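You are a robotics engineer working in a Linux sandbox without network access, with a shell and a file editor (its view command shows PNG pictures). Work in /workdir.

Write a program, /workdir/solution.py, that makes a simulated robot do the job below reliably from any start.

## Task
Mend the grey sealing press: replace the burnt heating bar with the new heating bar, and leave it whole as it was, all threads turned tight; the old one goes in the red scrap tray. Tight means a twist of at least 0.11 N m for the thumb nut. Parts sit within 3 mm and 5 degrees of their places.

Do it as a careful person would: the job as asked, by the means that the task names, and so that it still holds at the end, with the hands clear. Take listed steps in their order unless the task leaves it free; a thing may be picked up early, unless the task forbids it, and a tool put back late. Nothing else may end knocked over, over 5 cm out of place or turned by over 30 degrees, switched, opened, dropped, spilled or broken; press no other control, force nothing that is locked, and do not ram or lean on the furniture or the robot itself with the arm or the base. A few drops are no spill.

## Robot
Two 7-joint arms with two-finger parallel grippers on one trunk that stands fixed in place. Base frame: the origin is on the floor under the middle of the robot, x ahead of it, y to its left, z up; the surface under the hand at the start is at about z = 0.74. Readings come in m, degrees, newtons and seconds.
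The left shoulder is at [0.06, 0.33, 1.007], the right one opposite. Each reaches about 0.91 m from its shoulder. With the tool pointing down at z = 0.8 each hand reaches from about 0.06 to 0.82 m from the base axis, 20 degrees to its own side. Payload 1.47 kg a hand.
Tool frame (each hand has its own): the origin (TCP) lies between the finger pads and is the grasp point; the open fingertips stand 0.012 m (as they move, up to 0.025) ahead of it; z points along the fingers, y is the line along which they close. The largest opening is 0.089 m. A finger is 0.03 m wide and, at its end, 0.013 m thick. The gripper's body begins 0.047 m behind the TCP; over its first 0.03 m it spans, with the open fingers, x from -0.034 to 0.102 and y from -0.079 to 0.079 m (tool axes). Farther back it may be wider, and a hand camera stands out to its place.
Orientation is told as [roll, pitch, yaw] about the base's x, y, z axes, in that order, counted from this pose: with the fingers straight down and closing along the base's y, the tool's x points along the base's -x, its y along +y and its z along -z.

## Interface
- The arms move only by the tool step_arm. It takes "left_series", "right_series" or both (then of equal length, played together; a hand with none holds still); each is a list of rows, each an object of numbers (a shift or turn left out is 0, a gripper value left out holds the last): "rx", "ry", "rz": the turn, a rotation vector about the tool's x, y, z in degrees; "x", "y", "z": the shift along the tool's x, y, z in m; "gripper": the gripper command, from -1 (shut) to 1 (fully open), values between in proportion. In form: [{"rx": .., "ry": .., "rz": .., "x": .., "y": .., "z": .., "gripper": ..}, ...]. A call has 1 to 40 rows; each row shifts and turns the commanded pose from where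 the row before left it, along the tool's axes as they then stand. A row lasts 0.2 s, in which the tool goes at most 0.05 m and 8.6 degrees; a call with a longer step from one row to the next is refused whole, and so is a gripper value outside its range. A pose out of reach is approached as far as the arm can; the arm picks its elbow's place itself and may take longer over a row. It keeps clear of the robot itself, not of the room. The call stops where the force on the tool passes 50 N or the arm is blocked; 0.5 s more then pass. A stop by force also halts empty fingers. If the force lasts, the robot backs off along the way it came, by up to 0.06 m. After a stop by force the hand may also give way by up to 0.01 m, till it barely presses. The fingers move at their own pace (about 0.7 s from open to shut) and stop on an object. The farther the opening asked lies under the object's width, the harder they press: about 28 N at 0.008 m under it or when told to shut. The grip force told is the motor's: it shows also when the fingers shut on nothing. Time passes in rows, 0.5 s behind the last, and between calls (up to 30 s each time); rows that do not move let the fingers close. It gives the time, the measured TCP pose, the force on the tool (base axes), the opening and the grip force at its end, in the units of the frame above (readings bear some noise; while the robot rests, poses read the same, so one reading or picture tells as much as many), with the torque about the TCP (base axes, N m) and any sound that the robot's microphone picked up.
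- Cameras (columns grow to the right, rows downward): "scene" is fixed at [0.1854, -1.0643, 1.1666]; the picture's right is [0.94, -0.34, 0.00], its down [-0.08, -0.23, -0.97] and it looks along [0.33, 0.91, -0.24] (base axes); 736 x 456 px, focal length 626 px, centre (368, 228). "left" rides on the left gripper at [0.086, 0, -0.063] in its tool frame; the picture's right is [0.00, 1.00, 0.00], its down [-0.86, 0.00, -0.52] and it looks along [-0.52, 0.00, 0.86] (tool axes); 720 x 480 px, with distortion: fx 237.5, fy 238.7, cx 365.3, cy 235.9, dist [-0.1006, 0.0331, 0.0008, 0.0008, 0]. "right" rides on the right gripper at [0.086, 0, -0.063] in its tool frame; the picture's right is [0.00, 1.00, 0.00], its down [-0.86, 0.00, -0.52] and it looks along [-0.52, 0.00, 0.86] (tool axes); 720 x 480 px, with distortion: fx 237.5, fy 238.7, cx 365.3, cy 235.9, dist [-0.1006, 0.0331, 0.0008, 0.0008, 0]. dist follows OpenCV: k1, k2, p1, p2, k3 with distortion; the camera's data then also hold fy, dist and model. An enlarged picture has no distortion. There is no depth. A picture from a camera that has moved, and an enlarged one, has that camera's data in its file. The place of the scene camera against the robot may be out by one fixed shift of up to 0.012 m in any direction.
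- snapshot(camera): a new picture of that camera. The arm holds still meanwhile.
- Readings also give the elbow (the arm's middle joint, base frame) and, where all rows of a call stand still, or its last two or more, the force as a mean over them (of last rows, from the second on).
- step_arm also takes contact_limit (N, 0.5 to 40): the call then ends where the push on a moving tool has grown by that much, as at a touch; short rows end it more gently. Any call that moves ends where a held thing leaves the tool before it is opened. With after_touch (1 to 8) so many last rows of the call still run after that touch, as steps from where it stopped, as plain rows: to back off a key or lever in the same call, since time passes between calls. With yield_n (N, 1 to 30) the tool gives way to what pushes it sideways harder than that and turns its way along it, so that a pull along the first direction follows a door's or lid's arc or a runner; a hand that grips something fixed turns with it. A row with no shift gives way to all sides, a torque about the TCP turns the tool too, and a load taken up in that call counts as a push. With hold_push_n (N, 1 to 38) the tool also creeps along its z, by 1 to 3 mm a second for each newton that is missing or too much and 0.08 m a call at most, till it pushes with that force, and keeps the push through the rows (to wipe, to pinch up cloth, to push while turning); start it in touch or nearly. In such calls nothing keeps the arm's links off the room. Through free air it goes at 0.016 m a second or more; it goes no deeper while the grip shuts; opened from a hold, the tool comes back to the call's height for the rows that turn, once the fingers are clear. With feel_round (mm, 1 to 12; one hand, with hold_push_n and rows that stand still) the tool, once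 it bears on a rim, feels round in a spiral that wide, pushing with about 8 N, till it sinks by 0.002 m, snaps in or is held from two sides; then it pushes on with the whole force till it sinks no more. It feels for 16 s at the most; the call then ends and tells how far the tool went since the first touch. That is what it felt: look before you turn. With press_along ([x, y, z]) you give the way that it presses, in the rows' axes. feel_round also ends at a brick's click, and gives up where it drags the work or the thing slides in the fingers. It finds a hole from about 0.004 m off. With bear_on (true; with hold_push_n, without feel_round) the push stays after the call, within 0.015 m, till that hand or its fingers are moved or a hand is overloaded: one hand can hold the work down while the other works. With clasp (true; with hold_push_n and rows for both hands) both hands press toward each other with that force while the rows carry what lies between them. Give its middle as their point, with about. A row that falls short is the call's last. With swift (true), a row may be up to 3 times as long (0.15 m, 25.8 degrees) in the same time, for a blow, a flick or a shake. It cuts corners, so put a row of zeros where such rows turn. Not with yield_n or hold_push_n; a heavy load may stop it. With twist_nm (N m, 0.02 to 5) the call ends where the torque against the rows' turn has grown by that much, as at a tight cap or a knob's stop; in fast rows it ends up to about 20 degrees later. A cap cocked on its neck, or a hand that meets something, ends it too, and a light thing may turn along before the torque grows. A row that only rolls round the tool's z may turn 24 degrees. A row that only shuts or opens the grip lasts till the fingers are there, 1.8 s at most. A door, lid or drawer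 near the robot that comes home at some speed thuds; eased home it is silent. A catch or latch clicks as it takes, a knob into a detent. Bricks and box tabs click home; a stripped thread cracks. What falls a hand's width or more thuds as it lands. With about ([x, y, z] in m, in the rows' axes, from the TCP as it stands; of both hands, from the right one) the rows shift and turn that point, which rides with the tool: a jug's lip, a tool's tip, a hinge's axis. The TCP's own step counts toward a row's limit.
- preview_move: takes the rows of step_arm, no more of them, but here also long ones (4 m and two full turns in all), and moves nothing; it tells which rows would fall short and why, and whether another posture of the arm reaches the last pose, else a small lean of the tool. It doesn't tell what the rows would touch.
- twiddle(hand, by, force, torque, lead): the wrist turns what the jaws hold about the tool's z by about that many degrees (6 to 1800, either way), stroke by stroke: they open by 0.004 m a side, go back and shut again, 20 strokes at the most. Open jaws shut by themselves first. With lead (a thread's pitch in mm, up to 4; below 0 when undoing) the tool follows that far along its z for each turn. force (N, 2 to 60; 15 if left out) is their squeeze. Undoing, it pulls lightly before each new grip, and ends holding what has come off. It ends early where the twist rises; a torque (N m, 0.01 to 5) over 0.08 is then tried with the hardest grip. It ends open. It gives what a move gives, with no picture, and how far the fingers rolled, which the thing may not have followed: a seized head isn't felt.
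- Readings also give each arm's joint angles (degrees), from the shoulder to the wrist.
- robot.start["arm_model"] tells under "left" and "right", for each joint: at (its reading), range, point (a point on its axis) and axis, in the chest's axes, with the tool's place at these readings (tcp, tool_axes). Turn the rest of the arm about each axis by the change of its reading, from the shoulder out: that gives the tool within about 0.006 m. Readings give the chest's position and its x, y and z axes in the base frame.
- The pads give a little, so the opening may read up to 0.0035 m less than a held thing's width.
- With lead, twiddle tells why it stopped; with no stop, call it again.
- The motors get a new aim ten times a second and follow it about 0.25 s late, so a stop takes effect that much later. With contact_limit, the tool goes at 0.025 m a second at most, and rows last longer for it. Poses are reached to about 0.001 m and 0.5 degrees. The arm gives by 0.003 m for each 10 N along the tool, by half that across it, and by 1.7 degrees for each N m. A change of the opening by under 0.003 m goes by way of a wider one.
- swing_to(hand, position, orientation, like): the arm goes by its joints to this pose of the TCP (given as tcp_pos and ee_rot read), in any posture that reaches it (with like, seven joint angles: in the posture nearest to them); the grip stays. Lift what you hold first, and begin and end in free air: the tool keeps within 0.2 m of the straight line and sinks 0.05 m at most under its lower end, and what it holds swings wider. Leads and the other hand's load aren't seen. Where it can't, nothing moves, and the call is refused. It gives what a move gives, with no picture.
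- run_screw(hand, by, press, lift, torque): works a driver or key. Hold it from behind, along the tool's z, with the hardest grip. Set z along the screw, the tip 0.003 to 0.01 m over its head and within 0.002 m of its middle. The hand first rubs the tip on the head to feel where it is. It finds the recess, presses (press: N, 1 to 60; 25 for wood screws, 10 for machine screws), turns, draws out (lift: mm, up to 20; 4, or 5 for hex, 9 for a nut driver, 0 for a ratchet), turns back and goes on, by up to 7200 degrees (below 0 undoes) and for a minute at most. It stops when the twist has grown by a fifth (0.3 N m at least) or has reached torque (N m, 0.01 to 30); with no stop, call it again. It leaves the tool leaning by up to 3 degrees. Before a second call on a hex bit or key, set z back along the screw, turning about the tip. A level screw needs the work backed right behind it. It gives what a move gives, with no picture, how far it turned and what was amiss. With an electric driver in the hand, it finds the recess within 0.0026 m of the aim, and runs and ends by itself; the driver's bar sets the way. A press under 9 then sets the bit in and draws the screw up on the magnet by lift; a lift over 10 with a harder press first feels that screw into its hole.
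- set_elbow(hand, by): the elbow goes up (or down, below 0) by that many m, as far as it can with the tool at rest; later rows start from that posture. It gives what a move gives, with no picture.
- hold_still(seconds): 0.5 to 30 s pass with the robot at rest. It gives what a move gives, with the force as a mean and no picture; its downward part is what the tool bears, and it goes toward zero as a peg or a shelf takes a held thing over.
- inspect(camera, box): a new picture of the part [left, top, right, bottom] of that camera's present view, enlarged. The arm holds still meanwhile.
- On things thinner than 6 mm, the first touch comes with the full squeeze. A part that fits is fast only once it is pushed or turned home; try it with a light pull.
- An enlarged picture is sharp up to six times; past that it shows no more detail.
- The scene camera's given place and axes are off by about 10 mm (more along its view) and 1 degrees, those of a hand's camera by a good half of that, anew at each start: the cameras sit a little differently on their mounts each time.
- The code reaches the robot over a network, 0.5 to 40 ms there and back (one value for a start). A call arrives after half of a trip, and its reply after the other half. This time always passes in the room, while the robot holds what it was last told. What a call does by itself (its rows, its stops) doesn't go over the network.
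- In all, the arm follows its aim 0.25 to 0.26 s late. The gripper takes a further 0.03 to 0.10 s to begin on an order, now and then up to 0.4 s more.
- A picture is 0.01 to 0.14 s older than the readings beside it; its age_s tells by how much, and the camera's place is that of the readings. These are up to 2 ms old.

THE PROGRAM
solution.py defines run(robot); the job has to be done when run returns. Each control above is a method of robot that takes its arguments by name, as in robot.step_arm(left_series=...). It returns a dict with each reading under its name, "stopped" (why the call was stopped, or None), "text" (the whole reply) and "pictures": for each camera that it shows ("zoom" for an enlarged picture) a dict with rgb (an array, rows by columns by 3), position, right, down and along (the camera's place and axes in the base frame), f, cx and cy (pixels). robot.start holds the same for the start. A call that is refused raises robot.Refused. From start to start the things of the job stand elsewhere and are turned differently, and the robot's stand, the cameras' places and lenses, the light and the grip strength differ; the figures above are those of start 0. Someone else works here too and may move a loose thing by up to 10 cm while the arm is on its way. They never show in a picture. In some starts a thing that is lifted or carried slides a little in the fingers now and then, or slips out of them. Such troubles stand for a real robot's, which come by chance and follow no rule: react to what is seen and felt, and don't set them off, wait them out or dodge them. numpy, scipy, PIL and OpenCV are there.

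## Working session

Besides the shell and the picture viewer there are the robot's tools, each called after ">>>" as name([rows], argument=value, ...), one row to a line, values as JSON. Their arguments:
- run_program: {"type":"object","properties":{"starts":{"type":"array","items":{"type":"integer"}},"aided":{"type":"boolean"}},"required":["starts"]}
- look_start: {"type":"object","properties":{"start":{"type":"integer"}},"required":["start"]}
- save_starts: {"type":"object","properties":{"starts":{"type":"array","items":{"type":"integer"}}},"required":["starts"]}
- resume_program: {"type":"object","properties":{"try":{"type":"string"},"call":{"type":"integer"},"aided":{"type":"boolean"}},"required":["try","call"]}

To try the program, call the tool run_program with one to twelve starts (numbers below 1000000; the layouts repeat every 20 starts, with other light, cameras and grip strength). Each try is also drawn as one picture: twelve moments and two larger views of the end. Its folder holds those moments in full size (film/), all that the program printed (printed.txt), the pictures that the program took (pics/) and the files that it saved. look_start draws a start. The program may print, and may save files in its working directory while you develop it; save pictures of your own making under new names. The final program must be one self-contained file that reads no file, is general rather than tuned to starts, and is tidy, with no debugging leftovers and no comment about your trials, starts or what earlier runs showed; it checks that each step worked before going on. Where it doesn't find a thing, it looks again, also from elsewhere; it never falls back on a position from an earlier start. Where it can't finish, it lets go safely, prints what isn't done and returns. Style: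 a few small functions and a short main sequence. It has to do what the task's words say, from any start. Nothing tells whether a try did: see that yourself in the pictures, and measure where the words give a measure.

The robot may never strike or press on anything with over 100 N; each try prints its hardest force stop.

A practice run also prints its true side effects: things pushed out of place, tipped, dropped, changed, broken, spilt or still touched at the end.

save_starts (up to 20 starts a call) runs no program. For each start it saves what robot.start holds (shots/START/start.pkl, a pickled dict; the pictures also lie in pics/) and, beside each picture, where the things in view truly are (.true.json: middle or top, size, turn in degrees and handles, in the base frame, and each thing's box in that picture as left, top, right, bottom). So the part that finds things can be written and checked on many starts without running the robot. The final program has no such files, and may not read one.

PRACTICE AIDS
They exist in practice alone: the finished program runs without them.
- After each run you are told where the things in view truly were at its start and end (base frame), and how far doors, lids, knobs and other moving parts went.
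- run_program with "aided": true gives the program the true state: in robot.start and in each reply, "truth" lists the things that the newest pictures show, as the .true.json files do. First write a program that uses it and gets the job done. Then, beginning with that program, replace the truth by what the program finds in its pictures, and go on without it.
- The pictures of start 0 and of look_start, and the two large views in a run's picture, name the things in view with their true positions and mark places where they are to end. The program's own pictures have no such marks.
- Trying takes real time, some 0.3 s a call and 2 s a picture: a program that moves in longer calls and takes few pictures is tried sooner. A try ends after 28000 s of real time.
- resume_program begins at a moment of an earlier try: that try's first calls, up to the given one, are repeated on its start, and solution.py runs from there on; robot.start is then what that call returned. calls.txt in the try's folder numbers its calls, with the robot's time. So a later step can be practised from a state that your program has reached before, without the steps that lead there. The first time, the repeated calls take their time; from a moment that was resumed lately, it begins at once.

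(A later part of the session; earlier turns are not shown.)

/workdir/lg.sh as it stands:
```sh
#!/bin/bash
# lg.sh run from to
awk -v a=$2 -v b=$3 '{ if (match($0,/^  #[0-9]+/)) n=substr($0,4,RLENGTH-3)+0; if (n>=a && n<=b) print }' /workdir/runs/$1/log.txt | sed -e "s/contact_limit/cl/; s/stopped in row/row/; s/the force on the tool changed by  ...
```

View /workdir/start0/pics/000_scene.png

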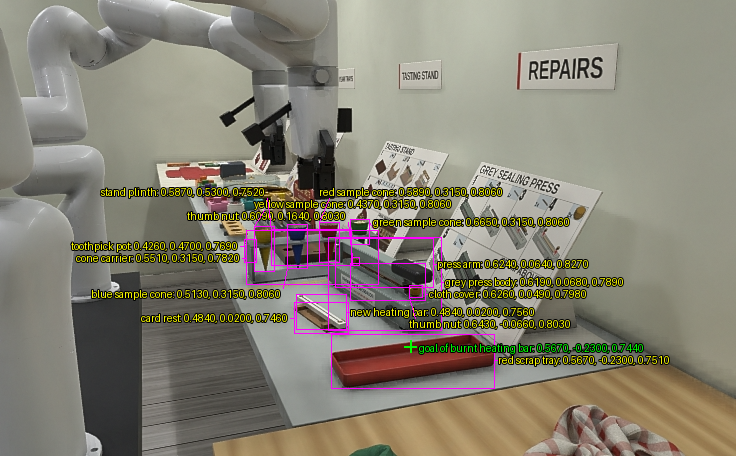

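```bash
cd /workdir; ls runs/018_start3 runs/018_start3/film; ls runs/018_start3/pics | wc -l; cat runs/018_start3/printed.txt | head -50; grep -n "STEP\|PRINT" runs/018_start3/log.txt | head -40
```

```text
runs/018_start3:
calls.txt
film
film.png
fits.pkl
log.txt
pics
pics.pkl
printed.txt
solution.py

runs/018_start3/film:
00_0s.png
01_36s.png
02_69s.png
03_109s.png
04_155s.png
05_218s.png
06_335s.png
07_461s.png
08_600s.png
09_701s.png
10_821s.png
11_930s.png
192
[#57] the press arm does not go down into its place; trying again
[#67] the press arm does not go down into its place; trying again
[#80] the press arm does not go down into its place; trying again
[#625] the thumb nut is not tight; trying again
[#697] The press is not mended: row 1 steps farther than a row can; nothing moved
15:STEP move #20 t=11.2 ['press arm', '[ 580. -412.  740.] [  0.   0. 175.]']
39:STEP put #45 t=51.5 ['right', '[ 580. -412.  740.] [  0.   0. 175.]']
51:PRINT the press arm does not go down into its place; trying again
54:STEP move #59 t=72.5 ['press arm', '[ 580. -412.  740.] [  0.   0. 175.]']
55:STEP put #59 t=72.5 ['right', '[ 580. -412.  740.] [  0.   0. 175.]']
63:PRINT the press arm does not go down into its place; trying again
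66:STEP move #69 t=86.5 ['press arm', '[ 580. -412.  740.] [  0.   0. 175.]']
67:STEP put #69 t=86.5 ['right', '[ 580. -412.  740.] [  0.   0. 175.]']
78:PRINT the press arm does not go down into its place; trying again
81:STEP move #82 t=103.2 ['press arm', '[ 580. -412.  740.] [  0.   0. 175.]']
82:STEP put #82 t=103.2 ['right', '[ 580. -412.  740.] [  0.   0. 175.]']
103:STEP move #110 t=131.9 ['thumb nut', '[ 582. -286.  740.] [ 0.  0. 90.]']
108:STEP unscrew #116 t=137.1 ['right', 'thumb nut']
207:STEP put #214 t=277.8 ['right', '[ 582. -286.  740.] [ 0.  0. 90.]']
228:STEP move #237 t=307.1 ['thumb nut', '[520. -74. 740.] [ 0.  0. 90.]']
234:STEP unscrew #244 t=317.5 ['left', 'thumb nut']
345:STEP put #354 t=474.4 ['left', '[520. -74. 740.] [ 0.  0. 90.]']
363:STEP move #374 t=498.3 ['cloth cover', '[372.  90. 740.] [ 0.  0. 80.]']
380:STEP put #394 t=525.9 ['right', '[372.  90. 740.] [ 0.  0. 80.]']
394:STEP move #413 t=547.7 ['burnt heating bar', 'scrap tray', '[0. 0. 4.] [0. 0. 0.]']
411:STEP put #434 t=570.6 ['right', '[ 441.9 -162.3  744. ] [  0.    0.  120.6]']
424:STEP move #452 t=591.1 ['new heating bar', 'press', '[0. 0. 0.] [0. 0. 0.]']
441:STEP put #473 t=614.9 ['right', '[619.  -60.4 792. ] [-0.   0.  91.3]']
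454:STEP move #491 t=631.8 ['cloth cover', 'press', '[0. 0. 0.] [0. 0. 0.]']
472:STEP put #513 t=657.9 ['right', '[618.  -60.6 792. ] [ 0.  -0.  91.2]']
488:STEP move #534 t=677.3 ['thumb nut', 'press', '[-116.    0.    8.] [0. 0. 0.]']
504:STEP put #552 t=700.6 ['right', '[ 620.5 -176.6  800. ] [ 0.  -0.  91.2]']
523:STEP screw_down #573 t=727.1 ['thumb nut']
572:PRINT the thumb nut is not tight; trying again
575:STEP screw_down #627 t=816.2 ['thumb nut']
643:PRINT The press is not mended: row 1 steps farther than a row can; nothing moved
```

```bash
cd /workdir; ./lg.sh 018_start3 36 110 250
```

```text
 #38 t=41.4 r 2 p=[0.622 -0.0614 0.8999] r=[0.1 0.1 91.6] F=[0.4 -0.4 0.4] Tz=0.02 w=0.0887 q=[40.2 34.7 -19.9] 
 #39 t=42.5 r 1 g p=[0.6219 -0.0612 0.8995] r=[0.1 0. 91.6] F=[0.2 0.2 -0.3] Tz=-0.01 w=0.0507 q=[40.2 34.7 -19.8] 
 #40 t=44.5 r 4 {'cl': 10} p=[0.6218 -0.061 0.8622] r=[0.1 0. 91.6] F=[0.1 -0.2 -0.3] Tz=0.03 w=0.0507 q=[40. 36.9 -19.2] 
 #41 t=45.2 r 1 p=[0.6205 -0.0604 0.8624] r=[0.1 0. 91.6] F=[0.4 -0.5 0.2] Tz=0.01 w=0.0507 q=[40.2 36.7 -19.2] 
 #42 t=47.2 r 7 {'cl': 6} p=[0.6196 -0.0602 0.8378] r=[0.1 0. 91.6] F=[0. -0.2 -0.4] Tz=0.02 w=0.0507 q=[40. 38.4 -18.7] 
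 #43 t=48.3 r 1 g p=[0.6195 -0.0602 0.8379] r=[0.2 0. 91.6] F=[0.4 1.1 0.4] Tz=-0.03 w=0.0307 q=[40. 38.4 -18.7] 
 #44 t=50.6 r 9 {'cl': 14} p=[0.6206 -0.0607 0.8632] r=[0.1 0. 91.6] F=[0.2 -0.2 -2.4] Tz=-0.01 w=0.0307 q=[40.1 36.6 -19.1] 
 #45 t=51.5 r 2 p=[0.6208 -0.0626 0.901] r=[0.2 0. 91.6] F=[0.5 -0.5 -2.6] Tz=-0.02 w=0.0307 q=[40. 34.3 -19.6] 
STEP put #45 t=51.5 ['right', '[580. -412. 740.] [0. 0. 175.]']
 #46 t=52.8 r 3 p=[0.4992 -0.0621 0.9004] r=[0.1 0. 91.6] F=[-0.3 -0.8 -2.2] Tz=-0.02 w=0.0307 q=[50.1 13.2 -20.] 
 #47 t=55.5 r 11 p=[0.4991 -0.413 0.9002] r=[0. 0. 174.6] F=[0.1 0. -2.2] Tz=-0.02 w=0.0307 q=[24.3 0.5 -35.1] 
 #48 ELBOW right [24.4, 0.6, -35.1, 128.1, 0.4, 51.4, -6.1] [0.4989, -0.4131, 0.8992]
 #49 t=57.4 r 3 p=[0.5825 -0.4098 0.8993] r=[0. -0.1 174.9] F=[-0.5 0.7 -2.4] Tz=0.02 w=0.0307 q=[24.1 18.2 -36.] 
 #50 ELBOW right [24.2, 18.1, -35.9, 109.4, 12.6, 56.5, -12.4] [0.5821, -0.4095, 0.8994]
 #51 t=62.4 r 10 {'cl': 6} p=[0.5774 -0.413 0.8081] r=[0. 0. 174.9] F=[0.2 0.1 -2.7] Tz=0.01 w=0.0307 q=[20.3 26.2 -31.4] 
FIT 6 ARM hand [577.8 -413.2 774.4] [-0.1 -0.1 174.8] moved [-0.4 0.1 0.] agree [1.0, 1.0] [([0.619, -0.061, 0.798], -88.0, 0), ([0.563, -0.412, 0.798], -5.0, 0)]
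 #54 t=64.2 r 1 p=[0.5789 -0.4128 0.8076] r=[0. 0. 175.] F=[-0.1 -0.4 -1.9] Tz=0.02 w=0.0307 q=[20.3 26.5 -31.3] 
 #55 t=64.9 r 1 p=[0.578 -0.4122 0.8058] r=[0. 0. 174.9] F=[0.2 -0.1 -1.8] Tz=-0.02 w=0.0307 q=[20.3 26.5 -31.2] 
 #56 t=65.7 r 1 p=[0.5793 -0.4117 0.806] r=[0. 0. 174.9] F=[0.3 0.3 -1.] Tz=-0.02 w=0.0307 q=[20.2 26.7 -31.1] 
 #57 t=69.3 r 20 {'cl': 4} p=[0.5802 -0.4111 0.7813] r=[0. 0. 174.9] F=[-0.2 1. -2.] Tz=0.03 w=0.0307 q=[18.8 29.7 -29.2] STOP row 16 (right hand): force
PRINT the press arm does not go down into its place; trying again
 #58 t=70.8 l 1 g p=[0.359 0.4505 1.0607] r=[-0.3 0.1 60.3] F=[0.5 0. -0.5] Tz=0.03 w=0.0886 q=[-15.3 -30.9 -5.2] 
 #59 t=72.5 r 6 p=[0.5788 -0.4108 0.9012] r=[0. 0.2 175.2] F=[-0.4 0.4 -1.6] Tz=0.01 w=0.0307 q=[22.4 16.7 -34.] 
STEP move #59 t=72.5 ['press arm', '[580. -412. 740.] [0. 0. 175.]']
STEP put #59 t=72.5 ['right', '[580. -412. 740.] [0. 0. 175.]']
 #60 ELBOW right [22.4, 16.7, -34.0, 110.3, 11.2, 55.9, -11.9] [0.579, -0.4106, 0.9012]
 #61 t=77.6 r 10 {'cl': 6} p=[0.5795 -0.4132 0.8047] r=[0. 0.3 175.2] F=[0.8 0.2 -1.7] Tz=0.02 w=0.0307 q=[18.4 26.3 -29.2] 
FIT 7 ARM hand [578.9 -413.3 769.] [-0. -2.1 175.1] moved [0.9 -0.1 -1.9] agree [1.0, 1.0] [([0.619, -0.061, 0.798], -88.0, 0), ([0.565, -0.412, 0.787], -5.0, 0)]
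 #64 t=79.4 r 1 p=[0.5784 -0.4128 0.8071] r=[-0.1 2.5 175.2] F=[-0.6 -0.2 -2.6] Tz=-0.01 w=0.0307 q=[18.8 24.6 -29.2] 
 #65 t=80.1 r 1 p=[0.5796 -0.4123 0.8073] r=[-0.1 2.4 174.7] F=[-0.3 0.2 -2.5] Tz=-0.02 w=0.0307 q=[18.8 24.8 -29.2] 
 #66 t=80.8 r 1 p=[0.5793 -0.4119 0.8078] r=[-0.1 2.4 175.2] F=[0.3 0.5 -3.7] Tz=0.0 w=0.0307 q=[18.9 24.7 -29.2] 
 #67 t=84.1 r 19 {'cl': 4} p=[0.5789 -0.4113 0.7836] r=[-0.1 2.3 175.2] F=[0.1 -0.4 -1.3] Tz=0.0 w=0.0307 q=[19.5 28.1 -29.4] STOP row 14 (right hand): force
PRINT the press arm does not go down into its place; trying again
 #68 t=84.8 l 1 g p=[0.359 0.4504 1.0606] r=[-0.3 0.1 60.3] F=[-0.1 0.5 -0.7] Tz=-0.02 w=0.0886 q=[-15.3 -30.9 -5.2] 
 #69 t=86.5 r 6 p=[0.5794 -0.4125 0.9003] r=[-0.1 2.3 175.2] F=[0. -0.1 -3.] Tz=0.0 w=0.0307 q=[23.2 15.5 -34.7] 
STEP move #69 t=86.5 ['press arm', '[580. -412. 740.] [0. 0. 175.]']
STEP put #69 t=86.5 ['right', '[580. -412. 740.] [0. 0. 175.]']
 #70 ELBOW right [23.2, 15.6, -34.7, 112.6, 11.5, 52.7, -12.3] [0.5797, -0.4126, 0.9003]
 #71 t=91.6 r 10 {'cl': 6} p=[0.5788 -0.4115 0.8068] r=[0.3 2.1 174.7] F=[0.8 0.4 -2.9] Tz=-0.01 w=0.0307 q=[19.7 25. -29.9] 
FIT 8 ARM hand [579.2 -411.7 770.4] [0.3 -0.7 174.6] moved [0.4 0. -1.] agree [1.0, 1.0] [([0.619, -0.061, 0.798], -88.0, 0), ([0.565, -0.41, 0.789], -5.0, 2)]
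 #74 t=93.4 r 1 p=[0.5791 -0.4105 0.8084] r=[0.1 2.8 175.2] F=[-0.3 -0.2 -1.6] Tz=-0.01 w=0.0307 q=[19.6 24.5 -29.7] 
 #75 t=94.1 r 1 p=[0.5781 -0.4119 0.8087] r=[0.1 2.8 174.7] F=[-0.4 0.5 -2.6] Tz=0.03 w=0.0307 q=[19.6 24.4 -29.9] 
 #76 t=94.8 r 1 p=[0.5792 -0.4109 0.8091] r=[0.1 2.7 175.2] F=[-1.4 0.4 -2.3] Tz=0.02 w=0.0307 q=[19.5 24.5 -29.7] 
 #77 t=95.5 r 1 p=[0.5795 -0.4128 0.8096] r=[0.1 2.7 175.2] F=[-0.4 0. -2.5] Tz=-0.04 w=0.0307 q=[19.3 24.5 -29.7] 
 #78 t=96.2 r 1 p=[0.5792 -0.4111 0.8086] r=[0.1 2.7 175.2] F=[0.8 -0.4 -3.] Tz=-0.04 w=0.0307 q=[19.5 24.5 -29.7] 
 #79 t=96.9 r 1 p=[0.5791 -0.4113 0.8089] r=[-0.4 2.9 174.7] F=[-0.6 0.3 -2.5] Tz=0.03 w=0.0307 q=[19.2 24.4 -29.5] 
 #80 t=100.7 r 20 {'cl': 4} p=[0.5786 -0.4118 0.7836] r=[0.3 3.1 174.7] F=[0.2 -0.5 -2.1] Tz=-0.03 w=0.0307 q=[20.3 27.8 -30.] STOP row 16 (right hand): force
PRINT the press arm does not go down into its place; trying again
 #81 t=101.4 l 1 g p=[0.3591 0.4504 1.0606] r=[-0.3 0.1 60.3] F=[-0.3 -0.3 0.7] Tz=0.04 w=0.0886 q=[-15.2 -30.9 -5.2] 
 #82 t=103.2 r 6 p=[0.5779 -0.4126 0.9006] r=[0.3 3.1 174.8] F=[0.4 0.3 -2.3] Tz=0.02 w=0.0307 q=[24.5 14.7 -35.8] 
STEP move #82 t=103.2 ['press arm', '[580. -412. 740.] [0. 0. 175.]']
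STEP put #82 t=103.2 ['right', '[580. -412. 740.] [0. 0. 175.]']
 #83 t=103.9 r 1 p=[0.5784 -0.4117 0.9008] r=[-0.4 2.9 175.2] F=[0.5 0.4 -1.6] Tz=-0.02 w=0.0307 q=[24. 15. -35.4] 
 #84 ELBOW right [24.0, 15.0, -35.4, 113.4, 11.8, 52.0, -12.6] [0.5783, -0.4118, 0.9007]
 #85 t=108.9 r 10 {'cl': 6} p=[0.5795 -0.4128 0.8072] r=[0.1 2.6 175.3] F=[-0.7 0.1 -2.5] Tz=-0.02 w=0.0307 q=[19.9 25. -30.3] 
FIT 9 ARM hand [580.5 -412.9 770.] [0.1 -0.5 175.2] moved [-0.1 0. -0.9] agree [1.0, 1.0] [([0.619, -0.061, 0.798], -88.0, 0), ([0.566, -0.411, 0.789], -5.0, 1)]
 #88 t=110.7 r 1 p=[0.5799 -0.4127 0.8092] r=[0.3 3.1 175.3] F=[-0.3 0.8 -2.7] Tz=0.0 w=0.0307 q=[20.2 24.5 -30.5] 
 #89 t=111.4 r 1 p=[0.5786 -0.4121 0.8096] r=[0.3 3. 175.3] F=[-0.2 0.1 -2.1] Tz=0.0 w=0.0307 q=[20.4 24.4 -30.6] 
 #90 t=115.0 r 19 {'cl': 4} p=[0.5785 -0.4113 0.7834] r=[0.3 3. 175.3] F=[0.2 -0.4 -3.] Tz=-0.02 w=0.0307 q=[20.3 27.9 -30.] STOP row 15 (right hand): force
 #91 t=115.9 r 1 g p=[0.5786 -0.4113 0.7836] r=[0.3 3. 175.3] F=[-0.3 -0.1 -0.1] Tz=0.02 w=0.0443 q=[20.3 27.8 -30.] 
 #92 t=117.6 r 6 p=[0.5785 -0.4135 0.9] r=[0.1 2.8 174.8] F=[0.2 -0.8 -0.4] Tz=0.0 w=0.0443 q=[24.1 15.2 -35.7] 
 #93 t=118.7 r 1 g p=[0.5788 -0.4137 0.9001] r=[0.1 2.8 174.8] F=[0.2 -0.6 -0.8] Tz=0.01 w=0.0888 q=[24.1 15.2 -35.6] 
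 #94 t=119.6 r 2 p=[0.6297 -0.3565 0.9005] r=[-0.3 -0.2 175.2] F=[-0.3 0.8 -0.4] Tz=-0.04 w=0.0888 q=[23.6 25.8 -31.3] 
 #95 ELBOW right [11.3, 23.4, -16.5, 98.3, 7.9, 59.5, -3.1] [0.6297, -0.3561, 0.9009]
 #98 t=122.6 r 2 p=[0.6227 -0.4155 0.9001] r=[0.2 0.1 175.] F=[-1.1 -0.1 -0.4] Tz=-0.03 w=0.0888 q=[6.9 23.3 -18.] 
FIT 10 ARM loose [580.1 -411.2 740.4] [-0.3 -0.5 175.2] moved [-0.5 -0.6 -5.3] agree [0.9, 1.0] [([0.619, -0.061, 0.798], -88.0, 0), ([0.566, -0.41, 0.762], -5.0, 0)]
 #101 t=125.0 r 4 p=[0.4998 -0.4144 0.8985] r=[0.3 0.3 175.1] F=[0.5 -0.1 -0.7] Tz=0.03 w=0.0888 q=[9. 0.6 -19.8] 
 #102 t=128.0 r 12 p=[0.5015 0.0006 0.8974] r=[-0.2 -0.2 -90.] F=[0. 0.2 -0.1] Tz=-0.03 w=0.0888 q=[30.4 19.6 7.2] 
 #103 t=128.9 r 2 p=[0.5595 -0.0003 0.8988] r=[-0.2 -0.1 -90.1] F=[0.1 0.6 0.7] Tz=-0.01 w=0.0888 q=[28.4 28.5 6.3] 
 #107 t=130.9 r 2 p=[0.6198 -0.0003 0.8982] r=[-0.2 0. -90.1] F=[-0.4 0.4 0.3] Tz=0.02 w=0.0888 q=[26.8 39.9 5.6] 
FIT 11 NUTS flat [619.3 -61. 792.] [0. 0. 91.7] moved [-1. 0.7 0.] agree [0.98, 0.92] [([0.616, 0.055, 0.803], -88.0, 0), ([0.623, -0.177, 0.803], -88.0, 0)]
FIT 12 NUTS flat [619.3 -61. 792.] [0. 0. 91.7] moved [-0. -0. 0.] agree [0.98, 0.92] [([0.616, 0.055, 0.803], -88.0, 0), ([0.623, -0.177, 0.803], -88.0, 0)]
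STEP move #110 t=131.9 ['thumb nut', '[582. -286. 740.] [0. 0. 90.]']
```

View /workdir/runs/018_start3/film/02_69s.png

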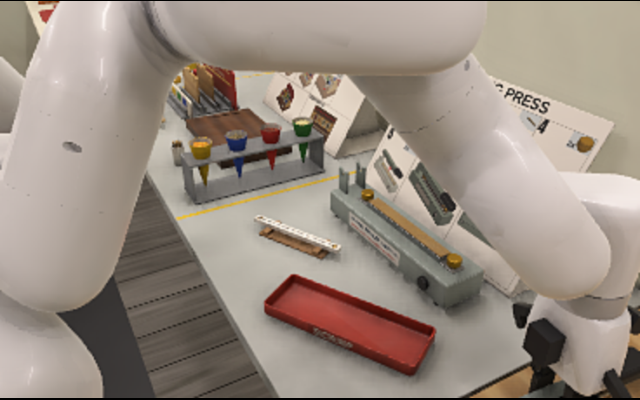

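```bash
cd /workdir; for r in runs/01[2-8]*; do grep -H -B3 "slipped" $r/log.txt 2>/dev/null | sed -e "s/runs\///; s/\/log.txt//; s/  */ /g; s/contact_limit/cl/" | cut -c1-190; done | head -60
```

```text
016_start14- #89 t=105.8 r 1 p=[ 0.5788 -0.413 0.8172] r=[ 0. 8.7 176.1] F=[ 0.4 -0.8 -2.2] Tz=-0.01 w=0.031 
016_start14- #90 t=106.6 r 1 p=[ 0.5787 -0.4115 0.8174] r=[ -0.1 8.7 176.1] F=[ 0.5 0.1 -2.7] Tz=0.0 w=0.031 
016_start14- #91 t=109.1 r 19 {'cl': 4} p=[ 0.58 -0.4159 0.8063] r=[ 0.1 8.9 176. ] F=[-2. -2.6 8.2] Tz=0.02 w=0.0 STOP stopped in row 10 (right hand): the force on the tool changed by as mu
016_start14:PRINT The press is not mended: the press arm slipped out of the right hand
016_start3- #342 t=465.1 r 1 g p=[ 0.6203 -0.0667 0.8177] r=[ 0. 2.2 -88.3] F=[ 0. -0.5 8.1] Tz=0.07 w=0.0254 
016_start3- #343 t=467.4 r 9 {'cl': 14} p=[ 0.6196 -0.0674 0.8385] r=[ -0.1 2.1 -88.3] F=[ 0.1 0.2 -1.2] Tz=0.0 w=0.0247 
016_start3- #344 t=468.6 r 3 p=[ 0.6196 -0.067 0.8968] r=[ -0.1 2.2 -88.3] F=[-0.4 0.1 -0.3] Tz=0.04 w=0.0022 
016_start3:PRINT the cloth cover slipped out of the right hand; trying again
018_start0- #511 t=648.6 r 1 g p=[ 0.5439 -0.1195 0.7713] r=[ 0. 0. -81.] F=[0.7 0.6 0.1] Tz=0.01 w=0.0222 q=[-130.2 -30.8 152.4] 
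018_start0- #512 t=650.9 r 9 {'cl': 14} p=[ 0.5433 -0.1204 0.7962] r=[ 0. 0. -81.] F=[ 0.1 0.3 -1.3] Tz=-0.01 w=0.0222 q=[-128.5 -27.8 150.2] 
018_start0- #513 t=652.6 r 6 p=[ 0.543 -0.1191 0.9019] r=[ 0. 0.1 -81. ] F=[-0.2 -0.7 -0.1] Tz=-0.01 w=0.016 q=[-124.5 -17.4 145.1] ['heard: thud']
018_start0:PRINT the thumb nut slipped out of the right hand; trying again
018_start1- #422 t=547.2 l 1 g p=[0.3841 0.0774 0.7775] r=[-0.2 0.1 84.1] F=[ 0.7 -0.4 -0.1] Tz=0.04 w=0.0141 q=[10. 11. 26.9] 
018_start1- #423 t=549.5 l 9 {'cl': 14} p=[0.3841 0.0781 0.8031] r=[-0.2 0.1 84.1] F=[ 0.6 0.2 -1.4] Tz=-0.02 w=0.0141 q=[ 8.9 6.4 28.5] 
018_start1- #424 t=551.6 l 5 p=[0.3832 0.0766 0.8996] r=[-0.2 0.1 84.1] F=[ 0.6 0.4 -0.6] Tz=-0.04 w=0.0001 q=[ 9. -7.1 28.7] STOP stopped in row 5 (left hand): the held thing left the tool;
018_start1:PRINT the new heating bar slipped out of the left hand; trying again
--
018_start1- #975 t=1286.9 l 8 p=[0.3588 0.4508 1.0606] r=[-0.1 0. 59.9] F=[0.1 0. 0.4] Tz=0.03 w=0.0888 q=[ -6.1 -31.5 -12.1] 
018_start1- #976 t=1287.6 r 1 p=[ 0.5008 -0.2 1.0799] r=[ 0.1 -0.1 -0.1] F=[-0.1 -0.2 -3. ] Tz=-0.01 w=0.0307 q=[ 28. -4. -11.1] 
018_start1- #977 t=1290.7 r 10 p=[0.425 0.1106 0.9033] r=[ 0.1 -0.2 -77.9] F=[ 0.5 0.4 -1. ] Tz=-0.02 w=0.0002 q=[51.5 22.7 -1.2] STOP stopped in row 10 (right hand): the held thing left the
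018_start1:PRINT the press arm slipped out of the right hand; trying again
018_start12-FIT 114 NUTS flat [512.7 244.2 792. ] [ 0. -0. 136.3] moved [ 0.8 3.7 -0. ] agree [0.78, 0.0] [([0.597, 0.165, 0.803], 157.0, 0), ([0.475, -0.033, 0.803], -166.0, 0)]
018_start12-FIT 115 NUTS flat [512.4 243.8 792. ] [ 0. -0. 136.5] moved [ 0. 0.5 -0. ] agree [0.78, 0.0] [([0.597, 0.165, 0.803], 157.0, 0), ([0.475, -0.033, 0.803], -166.0, 0)]
018_start12- #1272 t=1613.7 r 9 p=[0.4191 0.0434 0.9573] r=[ 0.3 -0.2 -26.3] F=[ 1.1 -0.5 0. ] Tz=-0.02 w=0.0 q=[36.2 9.5 10.7] STOP stopped in row 6 (right hand): the held thing left the to
018_start12:PRINT the press arm slipped out of the right hand; trying again
018_start14- #170 t=223.2 r 5 p=[ 0.5933 -0.2509 0.8349] r=[ -0.3 -0.1 -10.1] F=[0. 0.5 0.1] Tz=0.01 w=0.0228 q=[-15.9 24.7 26.7] 
018_start14- #171 t=225.5 r 9 {'cl': 14} p=[ 0.5933 -0.2506 0.8614] r=[ -0.2 -0.1 -10.1] F=[-0.7 -0.8 -1. ] Tz=-0.01 w=0.0228 q=[-16.6 22.1 27.7] 
018_start14- #172 t=226.5 r 2 p=[ 0.5938 -0.2511 0.9009] r=[ -0.2 -0.1 -10.1] F=[-0.1 0.2 -0.3] Tz=0.02 w=0.0 q=[-17.4 18.9 28.7] 
018_start14:PRINT the thumb nut slipped out of the right hand; trying again
```

```bash
cd /workdir; cat dev/ed.py dev/show.py dev/ds.py; cat dev/t1.py; cat mont.py
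```

```text
def sub(f,a,b):
    f='/workdir/src/'+f; s=open(f).read(); assert s.count(a)==1,(f,a,s.count(a)); open(f,'w').write(s.replace(a,b))
from ds import *
def load(run):
    F=pickle.load(open(f'/workdir/runs/{run}/fits.pkl','rb')); P=pics(run,load=False); return F,P
def mkviews(f,P):
    V=[]
    for idx,cam,tint,hid in f['views']:
        p=dict(P[idx]); p['rgb']=np.array(Image.open(p['file']).convert('RGB'))
        v=View(p,cam,tint); v.raw=p['rgb']; v.idx=idx
        for h in hid: v.hide(h)
        V.append(v)
    return V
def draw(v,outlines,frame,col=(0,255,0),gain=None):
    im=np.clip(v.rgb*140,0,255).astype(np.uint8).copy()
    im[v.clear<0.5]=(im[v.clear<0.5]*0.6+np.array([0,0,60])).astype(np.uint8)
    for o in outlines:
        pts=carried(frame,o.points); tg=o.tangents@frame[:3,:3].T
        facing=np.sum(np.cross(tg,frame[:3,2])*(v.eye-pts),axis=1)>0
        pts=pts-np.outer(facing*o.wall,frame[:3,2])
        for q in v.pixels(pts): 
            if np.all(np.abs(q)<5000): cv2.circle(im,(int(round(q[0])),int(round(q[1]))),2,col,-1)
    return im
if __name__=='__main__':
    ims=[]
    for a in sys.argv[1:]:
        run,ids=a.split(':'); F,P=load(run)
        for i in ids.split(','):
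            f=F[int(i)]; V=mkviews(f,P); sh=globals()[f['name']]
            for v in V: ims.append(draw(v,sh.outlines if hasattr(sh,'outlines') else sh,f['frame']))
    sheet(ims,3 if len(ims)>4 else 2,0.7)
import sys, pickle, glob, numpy as np, cv2
from PIL import Image
sys.path.insert(0,'/workdir/dev')
from vlib import sheet
for f in sorted(glob.glob('/workdir/src/[a-e]_*.py')): exec(compile(open(f).read(),f,'exec'))
np.set_printoptions(precision=4, suppress=True, linewidth=200)
def pics(run,tag=None,side=None,load=True):
    P=pickle.load(open(f'/workdir/runs/{run}/pics.pkl','rb'))
    files=sorted(glob.glob(f'/workdir/runs/{run}/pics/*_zoom.png'),key=lambda f:int(f.split('/')[-1].split('_')[0]))
    for p,f in zip(P,files): p['file']=f
    P=[p for p in P if (tag is None or p['tag'].startswith(tag)) and (side is None or p['side']==side)]
    if load:
        for p in P: p['rgb']=np.array(Image.open(p['file']).convert('RGB'))
    return P
def handpose(p):
    axes=Rotation.from_matrix(np.column_stack([p[n] for n in ('right','down','along')])).as_matrix()@MOUNT[:3,:3].T
    return rigid(p['p'],axes)
from ds import *
import time,sys
C=pickle.load(open('c4.pkl','rb'))
def sv(s,side,tag='survey'):
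    p=pics(f'015_start{s}',tag,side)[0]; return View(p,handpose(p)@C[s,side][0],C[s,side][1]),p['truth']
class H: 
    def __init__(s,sign): s.sign=sign; s.shoulder=np.array([0.06,0.33*sign])
    reach=Hand.reach
import types
FAKE=types.SimpleNamespace(start=pickle.load(open('../shots/0/start.pkl','rb')))
ims=[]
for s in range(12):
    (a,ta),(b,tb)=sv(s,'left'),sv(s,'right'); T={t['name']:t for t in ta+tb}
    B=Bench(FAKE)
    B.views[0]=[a,b]; out=[]; t0=time.time()
    for part,n,dy in ((B.arm,'cloth cover',180),(B.new_bar,'new heating bar',0),(B.tray,'red scrap tray',0)):
        R=sorted([search(part.shape,[a,b],z,odds(B,part,z,[])) for z in part.levels],key=lambda r:-r[0]); part.frame=R[0][1]; B.press.frame=B.arm.frame
        t=T[n]; err=lambda f:np.linalg.norm(f[:2,3]-t['centre'][:2])*1000
        out.append(' '.join('%.2f:%d'%(r[0],err(r[1])) for r in R)+' dyaw %d z %.3f'%((yaw_of(part.frame)-t['yaw']-dy+part.shape.period/2)%part.shape.period-part.shape.period/2,part.frame[2,3]))
    B.press.frame=pose(*B.arm.frame[:2,3],BODY,yaw_of(B.arm.frame)); t1=time.time()
    try: P=plan_parking(B)
    except Trouble as e: print(e); P={}
    print(s,' | '.join(out),'%.1f %.1f'%(t1-t0,time.time()-t1))
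    G=GRID+UP*TABLE; im=np.where((GRID[...,1]>0)[...,None],a.colours(G)[0],b.colours(G)[0]); g,w=bare_table([a,b]); im=im*170; im[g|w]*=[0.8,1.1,0.8]; im=np.clip(im,0,255).astype(np.uint8)
    for part,f in P.items(): cv2.polylines(im,[cv2.convexHull(((carried(f,part.shape.box())-GRID[0,0])[:,1::-1]/CELL).astype(np.int32))],True,(0,0,255),2)
    ims.append(im[::-1,::-1])
sheet(ims,3,1.25)
import sys
from PIL import Image
out,cols=sys.argv[1],int(sys.argv[2]); fs=sys.argv[3:]
ims=[Image.open(f).convert('RGB') for f in fs]
w=max(i.width for i in ims);h=max(i.height for i in ims)
W=Image.new('RGB',(w*cols,h*((len(ims)+cols-1)//cols)))
for k,i in enumerate(ims): W.paste(i,((k%cols)*w,(k//cols)*h))
W.save(out)
```

```bash
cd /workdir; ./lg.sh 018_start0 513 519 330; echo; ./lg.sh 018_start14 172 177 330; echo;  ./lg.sh 018_start6 560 640 170 | awk 'NR<12 || NR>50'
```

```text
 #513 t=652.6 r 6 p=[0.543 -0.1191 0.9019] r=[0. 0.1 -81.] F=[-0.2 -0.7 -0.1] Tz=-0.01 w=0.016 q=[-124.5 -17.4 145.1] ['heard: thud']
PRINT the thumb nut slipped out of the right hand; trying again
 #514 t=653.7 l 1 g p=[0.3604 0.4495 1.0603] r=[-0.2 -0.1 59.9] F=[-0.2 -0.5 -0.3] Tz=-0.01 w=0.0889 q=[3.6 -32.9 -19.] STOP row 1 (right hand): the held thing left the tool; the commanded pose is now the 
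 #515 t=654.8 r 1 g p=[0.5432 -0.1193 0.9014] r=[0. 0.1 -81.] F=[-0.5 0.5 -0.4] Tz=-0.02 w=0.0299 q=[-124.6 -17.5 145.1] 
 #516 t=656.0 r 1 g p=[0.5432 -0.1193 0.9014] r=[0. 0.1 -81.] F=[-0.5 -0.8 0.8] Tz=0.01 w=0.0888 q=[-124.6 -17.5 145.1] 
STEP move #516 t=656.0 ['thumb nut', 'press', '[-116. 0. 8.] [0. 0. 0.]']
 #517 t=657.2 r 3 p=[0.491 -0.1825 0.9027] r=[0.1 0.1 -80.9] F=[-0.1 0.9 -0.1] Tz=0.03 w=0.0888 q=[-120.5 -2.2 139.] 
 #518 ELBOW right [-120.5, -2.4, 139.1, 126.0, 2.0, 52.2, -81.7] [0.4913, -0.1827, 0.9026]

 #172 t=226.5 r 2 p=[0.5938 -0.2511 0.9009] r=[-0.2 -0.1 -10.1] F=[-0.1 0.2 -0.3] Tz=0.02 w=0.0 q=[-17.4 18.9 28.7] 
PRINT the thumb nut slipped out of the right hand; trying again
 #173 t=227.4 l 1 g p=[0.3606 0.4506 1.0587] r=[-0.2 -0.1 59.9] F=[0.3 0.3 0.3] Tz=-0.01 w=0.0891 q=[0.2 -32.2 -16.7] STOP row 1 (right hand): the held thing left the tool; the commanded pose is now the 
 #174 t=228.6 r 1 g p=[0.5936 -0.2512 0.9006] r=[-0.3 -0.1 -10.1] F=[0.3 0.4 0.1] Tz=0.02 w=0.0299 q=[-17.3 19. 28.7] 
 #175 t=229.7 r 1 g p=[0.5936 -0.2512 0.9006] r=[-0.3 -0.1 -10.1] F=[0. 0.6 -0.4] Tz=0.01 w=0.0885 q=[-17.3 19. 28.7] 
STEP move #175 t=229.7 ['thumb nut', '[496. -294. 740.] [0. 0. 96.]']
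 #176 t=231.0 r 3 p=[0.5008 -0.2531 0.9002] r=[-0.2 -0.2 -10.1] F=[0. -0.1 -0.6] Tz=-0.02 w=0.0885 q=[-20.7 0.5 30.8] 
 #177 ELBOW right [-20.6, 0.6, 30.8, 127.9, -0.7, 51.6, -159.3] [0.5009, -0.2527, 0.9005]

 #560 t=733.6 r 1 g p=[0.6059 -0.0704 0.8317] r=[0.2 0.2 -140.1] F=[0.2 -0.8 -0.3] Tz=-0.04 w=0.0307 q=[27.3 33.8 -2.2] 
 #561 t=736.2 r 7 p=[0.6072 -0.0707 0.8327] r=[0.1 -0.3 -10.] F=[-0.6 -0.4 -1.4] Tz=0.02 w=0.0307 q=[8.1 35.9 21.5] 
 #562 t=737.2 r 1 g p=[0.6059 -0.0713 0.8324] r=[0. -0.2 -10.] F=[-1.9 -1.8 1.2] Tz=0.01 w=0.0227 q=[8. 35.8 21.5] 
 #563 t=739.9 r 11 {'twist_nm': 0.12} p=[0.6069 -0.0711 0.832] r=[-0.1 -0.3 -140.] F=[-1.5 -2.4 1.3] Tz=0.03 w=0.0227 q=[26.3 34.3 -1.2] 
 #564 t=740.8 r 1 g p=[0.6071 -0.0697 0.8322] r=[0. 0.2 -140.] F=[0.4 -0.7 -0.1] Tz=-0.02 w=0.0309 q=[26.3 34.1 -1.1] 
 #565 t=742.9 r 7 p=[0.6072 -0.0707 0.8328] r=[-0.2 -0.1 -10.1] F=[-0.3 -0.9 -0.5] Tz=0.04 w=0.0309 q=[8. 36.2 21.8] 
 #566 t=743.8 r 1 g p=[0.6073 -0.0715 0.8328] r=[-0.4 -0.1 -10.1] F=[-1.3 -2.4 1.4] Tz=0.01 w=0.0224 q=[8. 36.1 21.7] 
 #567 t=746.5 r 11 {'twist_nm': 0.12} p=[0.6061 -0.0721 0.8324] r=[-0.1 -0.2 -140.2] F=[-4.3 -4.1 2.1] Tz=-0.02 w=0.0224 q=[27.6 34.1 -2.8] 
 #568 t=748.0 r 1 g p=[0.6061 -0.072 0.8325] r=[-0.1 -0.2 -140.2] F=[0.5 0.1 0.7] Tz=0.0 w=0.0307 q=[27.6 34. -2.8] 
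 #569 t=750.0 r 7 p=[0.607 -0.0704 0.8322] r=[0. -0.1 -10.2] F=[-0.9 0. -0.4] Tz=-0.01 w=0.0307 q=[7.4 36.2 22.4] 
 #570 t=751.0 r 1 g p=[0.6071 -0.0717 0.8324] r=[-0.1 -0.1 -10.1] F=[-1.4 -3. -0.8] Tz=0.02 w=0.023 q=[7.4 36.2 22.4] 
 #610 t=817.9 r 2 p=[0.5539 -0.1367 0.9004] r=[0.1 0.1 -80.6] F=[0.4 -0.4 -0.3] Tz=0.0 w=0.0888 q=[2. 16.2 21.1] 
 #613 t=819.8 r 2 p=[0.6146 -0.1277 0.9003] r=[0. 0.1 -80.6] F=[0.4 -0.6 -0.1] Tz=0.02 w=0.0888 q=[4. 27.7 19.6] 
FIT 56 NUT loose [606.3 -72.2 794.3] [-0.4 -0.2 -80.5] moved [0.8 1.4 -5.7] agree [0.92] [([0.709, 0.135, 0.748], -106.0, 0), ([0.606, -0.072, 0.803], -139.0, 0)]
FIT 57 NUT flat [606.2 -72. 795.] [-0. -0. -80.5] moved [-0.2 -0.1 -0.] agree [0.88] [([0.709, 0.135, 0.748], -106.0, 0), ([0.606, -0.072, 0.803], -139.0, 0)]
STEP move #615 t=820.8 ['thumb nut', 'press', '[116. 0. 8.] [0. 0. 0.]']
 #616 t=824.1 r 12 p=[0.36 -0.4491 1.0628] r=[0.1 -0.1 -60.1] F=[-0.3 -1. 0.2] Tz=0.04 w=0.0888 q=[-15.9 -30.8 -4.3] 
 #617 t=827.6 l 11 p=[0.6587 0.2013 0.9013] r=[-0.1 0.4 80.9] F=[-0.4 0.4 0.2] Tz=0.03 w=0.0884 q=[13.1 30.7 -1.4] 
 #620 t=830.3 l 2 p=[0.7187 0.1903 0.8999] r=[-0.2 0.4 80.9] F=[-0.1 0.3 -0.2] Tz=-0.02 w=0.0882 q=[12.4 45.7 -1.] 
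FIT 58 NUT loose [708.7 135.2 740.] [0.3 -0.3 80.9] moved [-0. 0. 0.] agree [0.91] [([0.709, 0.135, 0.748], -106.0, 0), ([0.606, -0.072, 0.803], -139.0, 0)]
FIT 59 NUT flat [708.8 135.1 740.] [0. -0. 80.9] moved [-0.1 -0.1 0.] agree [0.91] [([0.709, 0.135, 0.748], -106.0, 0), ([0.606, -0.072, 0.803], -139.0, 0)]
 #623 t=832.4 l 2 p=[0.7096 0.1363 0.8985] r=[-0.1 0.2 81.] F=[-0.5 1. -0.1] Tz=-0.01 w=0.0882 q=[16.6 47.2 -0.2] 
 #624 t=833.5 l 1 g p=[0.7099 0.136 0.8995] r=[0. 0.1 80.9] F=[0.4 -0.6 -0.2] Tz=0.0 w=0.0428 q=[16.7 47.5 -0.2] 
 #625 t=838.2 l 11 {'cl': 10} p=[0.7098 0.134 0.7968] r=[0. 0.1 80.9] F=[0.1 -0.8 -1.2] Tz=0.02 w=0.0428 q=[16.6 52.9 0.4] 
 #626 t=838.9 l 1 p=[0.7089 0.1349 0.7969] r=[0. 0.1 80.9] F=[0.8 0.3 -0.6] Tz=-0.02 w=0.0428 q=[16.5 52.6 0.4] 
 #627 t=840.9 l 7 {'cl': 6} p=[0.7097 0.1355 0.7721] r=[0. 0.1 80.9] F=[0.6 0.1 0.6] Tz=0.0 w=0.0428 q=[16.3 54.9 0.5] 
 #628 t=842.7 l 1 g p=[0.7099 0.1354 0.773] r=[0. 0.1 80.9] F=[-0.3 0.5 2.6] Tz=0.0 w=0.0228 q=[16.4 54.9 0.5] 
 #629 t=845.0 l 9 {'cl': 14} p=[0.7097 0.1351 0.7964] r=[0. 0.1 80.9] F=[-0.5 0.5 -0.6] Tz=0.04 w=0.0228 q=[16.3 52.9 0.6] 
 #630 t=846.7 l 6 p=[0.7094 0.1341 0.8996] r=[0.1 0.1 80.9] F=[0.6 1.1 -0.6] Tz=-0.05 w=0.0228 q=[16.1 47.7 1.3] 
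 #631 t=849.2 l 6 p=[0.4976 0.0221 0.9003] r=[-0.1 -0.1 87.3] F=[0.3 -0.2 0.1] Tz=-0.04 w=0.0228 q=[32.2 16.1 3.3] 
FIT 60 COVER flat [610.1 43.9 792.] [-0. 0. 87.4] moved [-0.2 0.3 -0.] agree [1.0, 1.0] [([0.611, 0.044, 0.798], -93.0, 0)]
FIT 61 COVER flat [610.1 43.9 792.] [-0. 0. 87.4] moved [-0. 0. -0.] agree [1.0, 1.0] [([0.611, 0.044, 0.798], -93.0, 0)]
STEP put #634 t=850.2 ['left', '[615.9 160. 800.] [-0. 0. 87.3]']
 #635 t=852.8 l 5 p=[0.6161 0.162 0.9018] r=[0.1 -0.1 81.5] F=[0.4 0.5 -0.3] Tz=0.0 w=0.0228 q=[17.6 24.6 -0.9] 
 #636 t=855.2 l 5 {'cl': 6} p=[0.6164 0.1586 0.8524] r=[0.1 -0.1 81.5] F=[-0.1 0.2 -0.8] Tz=-0.04 w=0.0228 q=[19.5 28.3 -2.8] 
FIT 62 NUT hand [616.2 157.8 819.8] [0.1 0.1 81.5] moved [-0.9 -0. -1.1] agree [1.0] [([0.616, 0.158, 0.827], -106.0, 0), ([0.606, -0.072, 0.803], -139.0, 0)]
 #639 t=857.0 l 1 p=[0.6159 0.1597 0.8534] r=[0.1 0. 81.5] F=[-0.4 -0.1 -0.9] Tz=0.0 w=0.0228 q=[19.4 28. -2.8] 
 #640 t=857.7 l 1 p=[0.617 0.1603 0.852] r=[0.1 0. 81.] F=[-0.2 0.4 -0.5] Tz=0.04 w=0.0228 q=[19.3 28.3 -2.7] 
```

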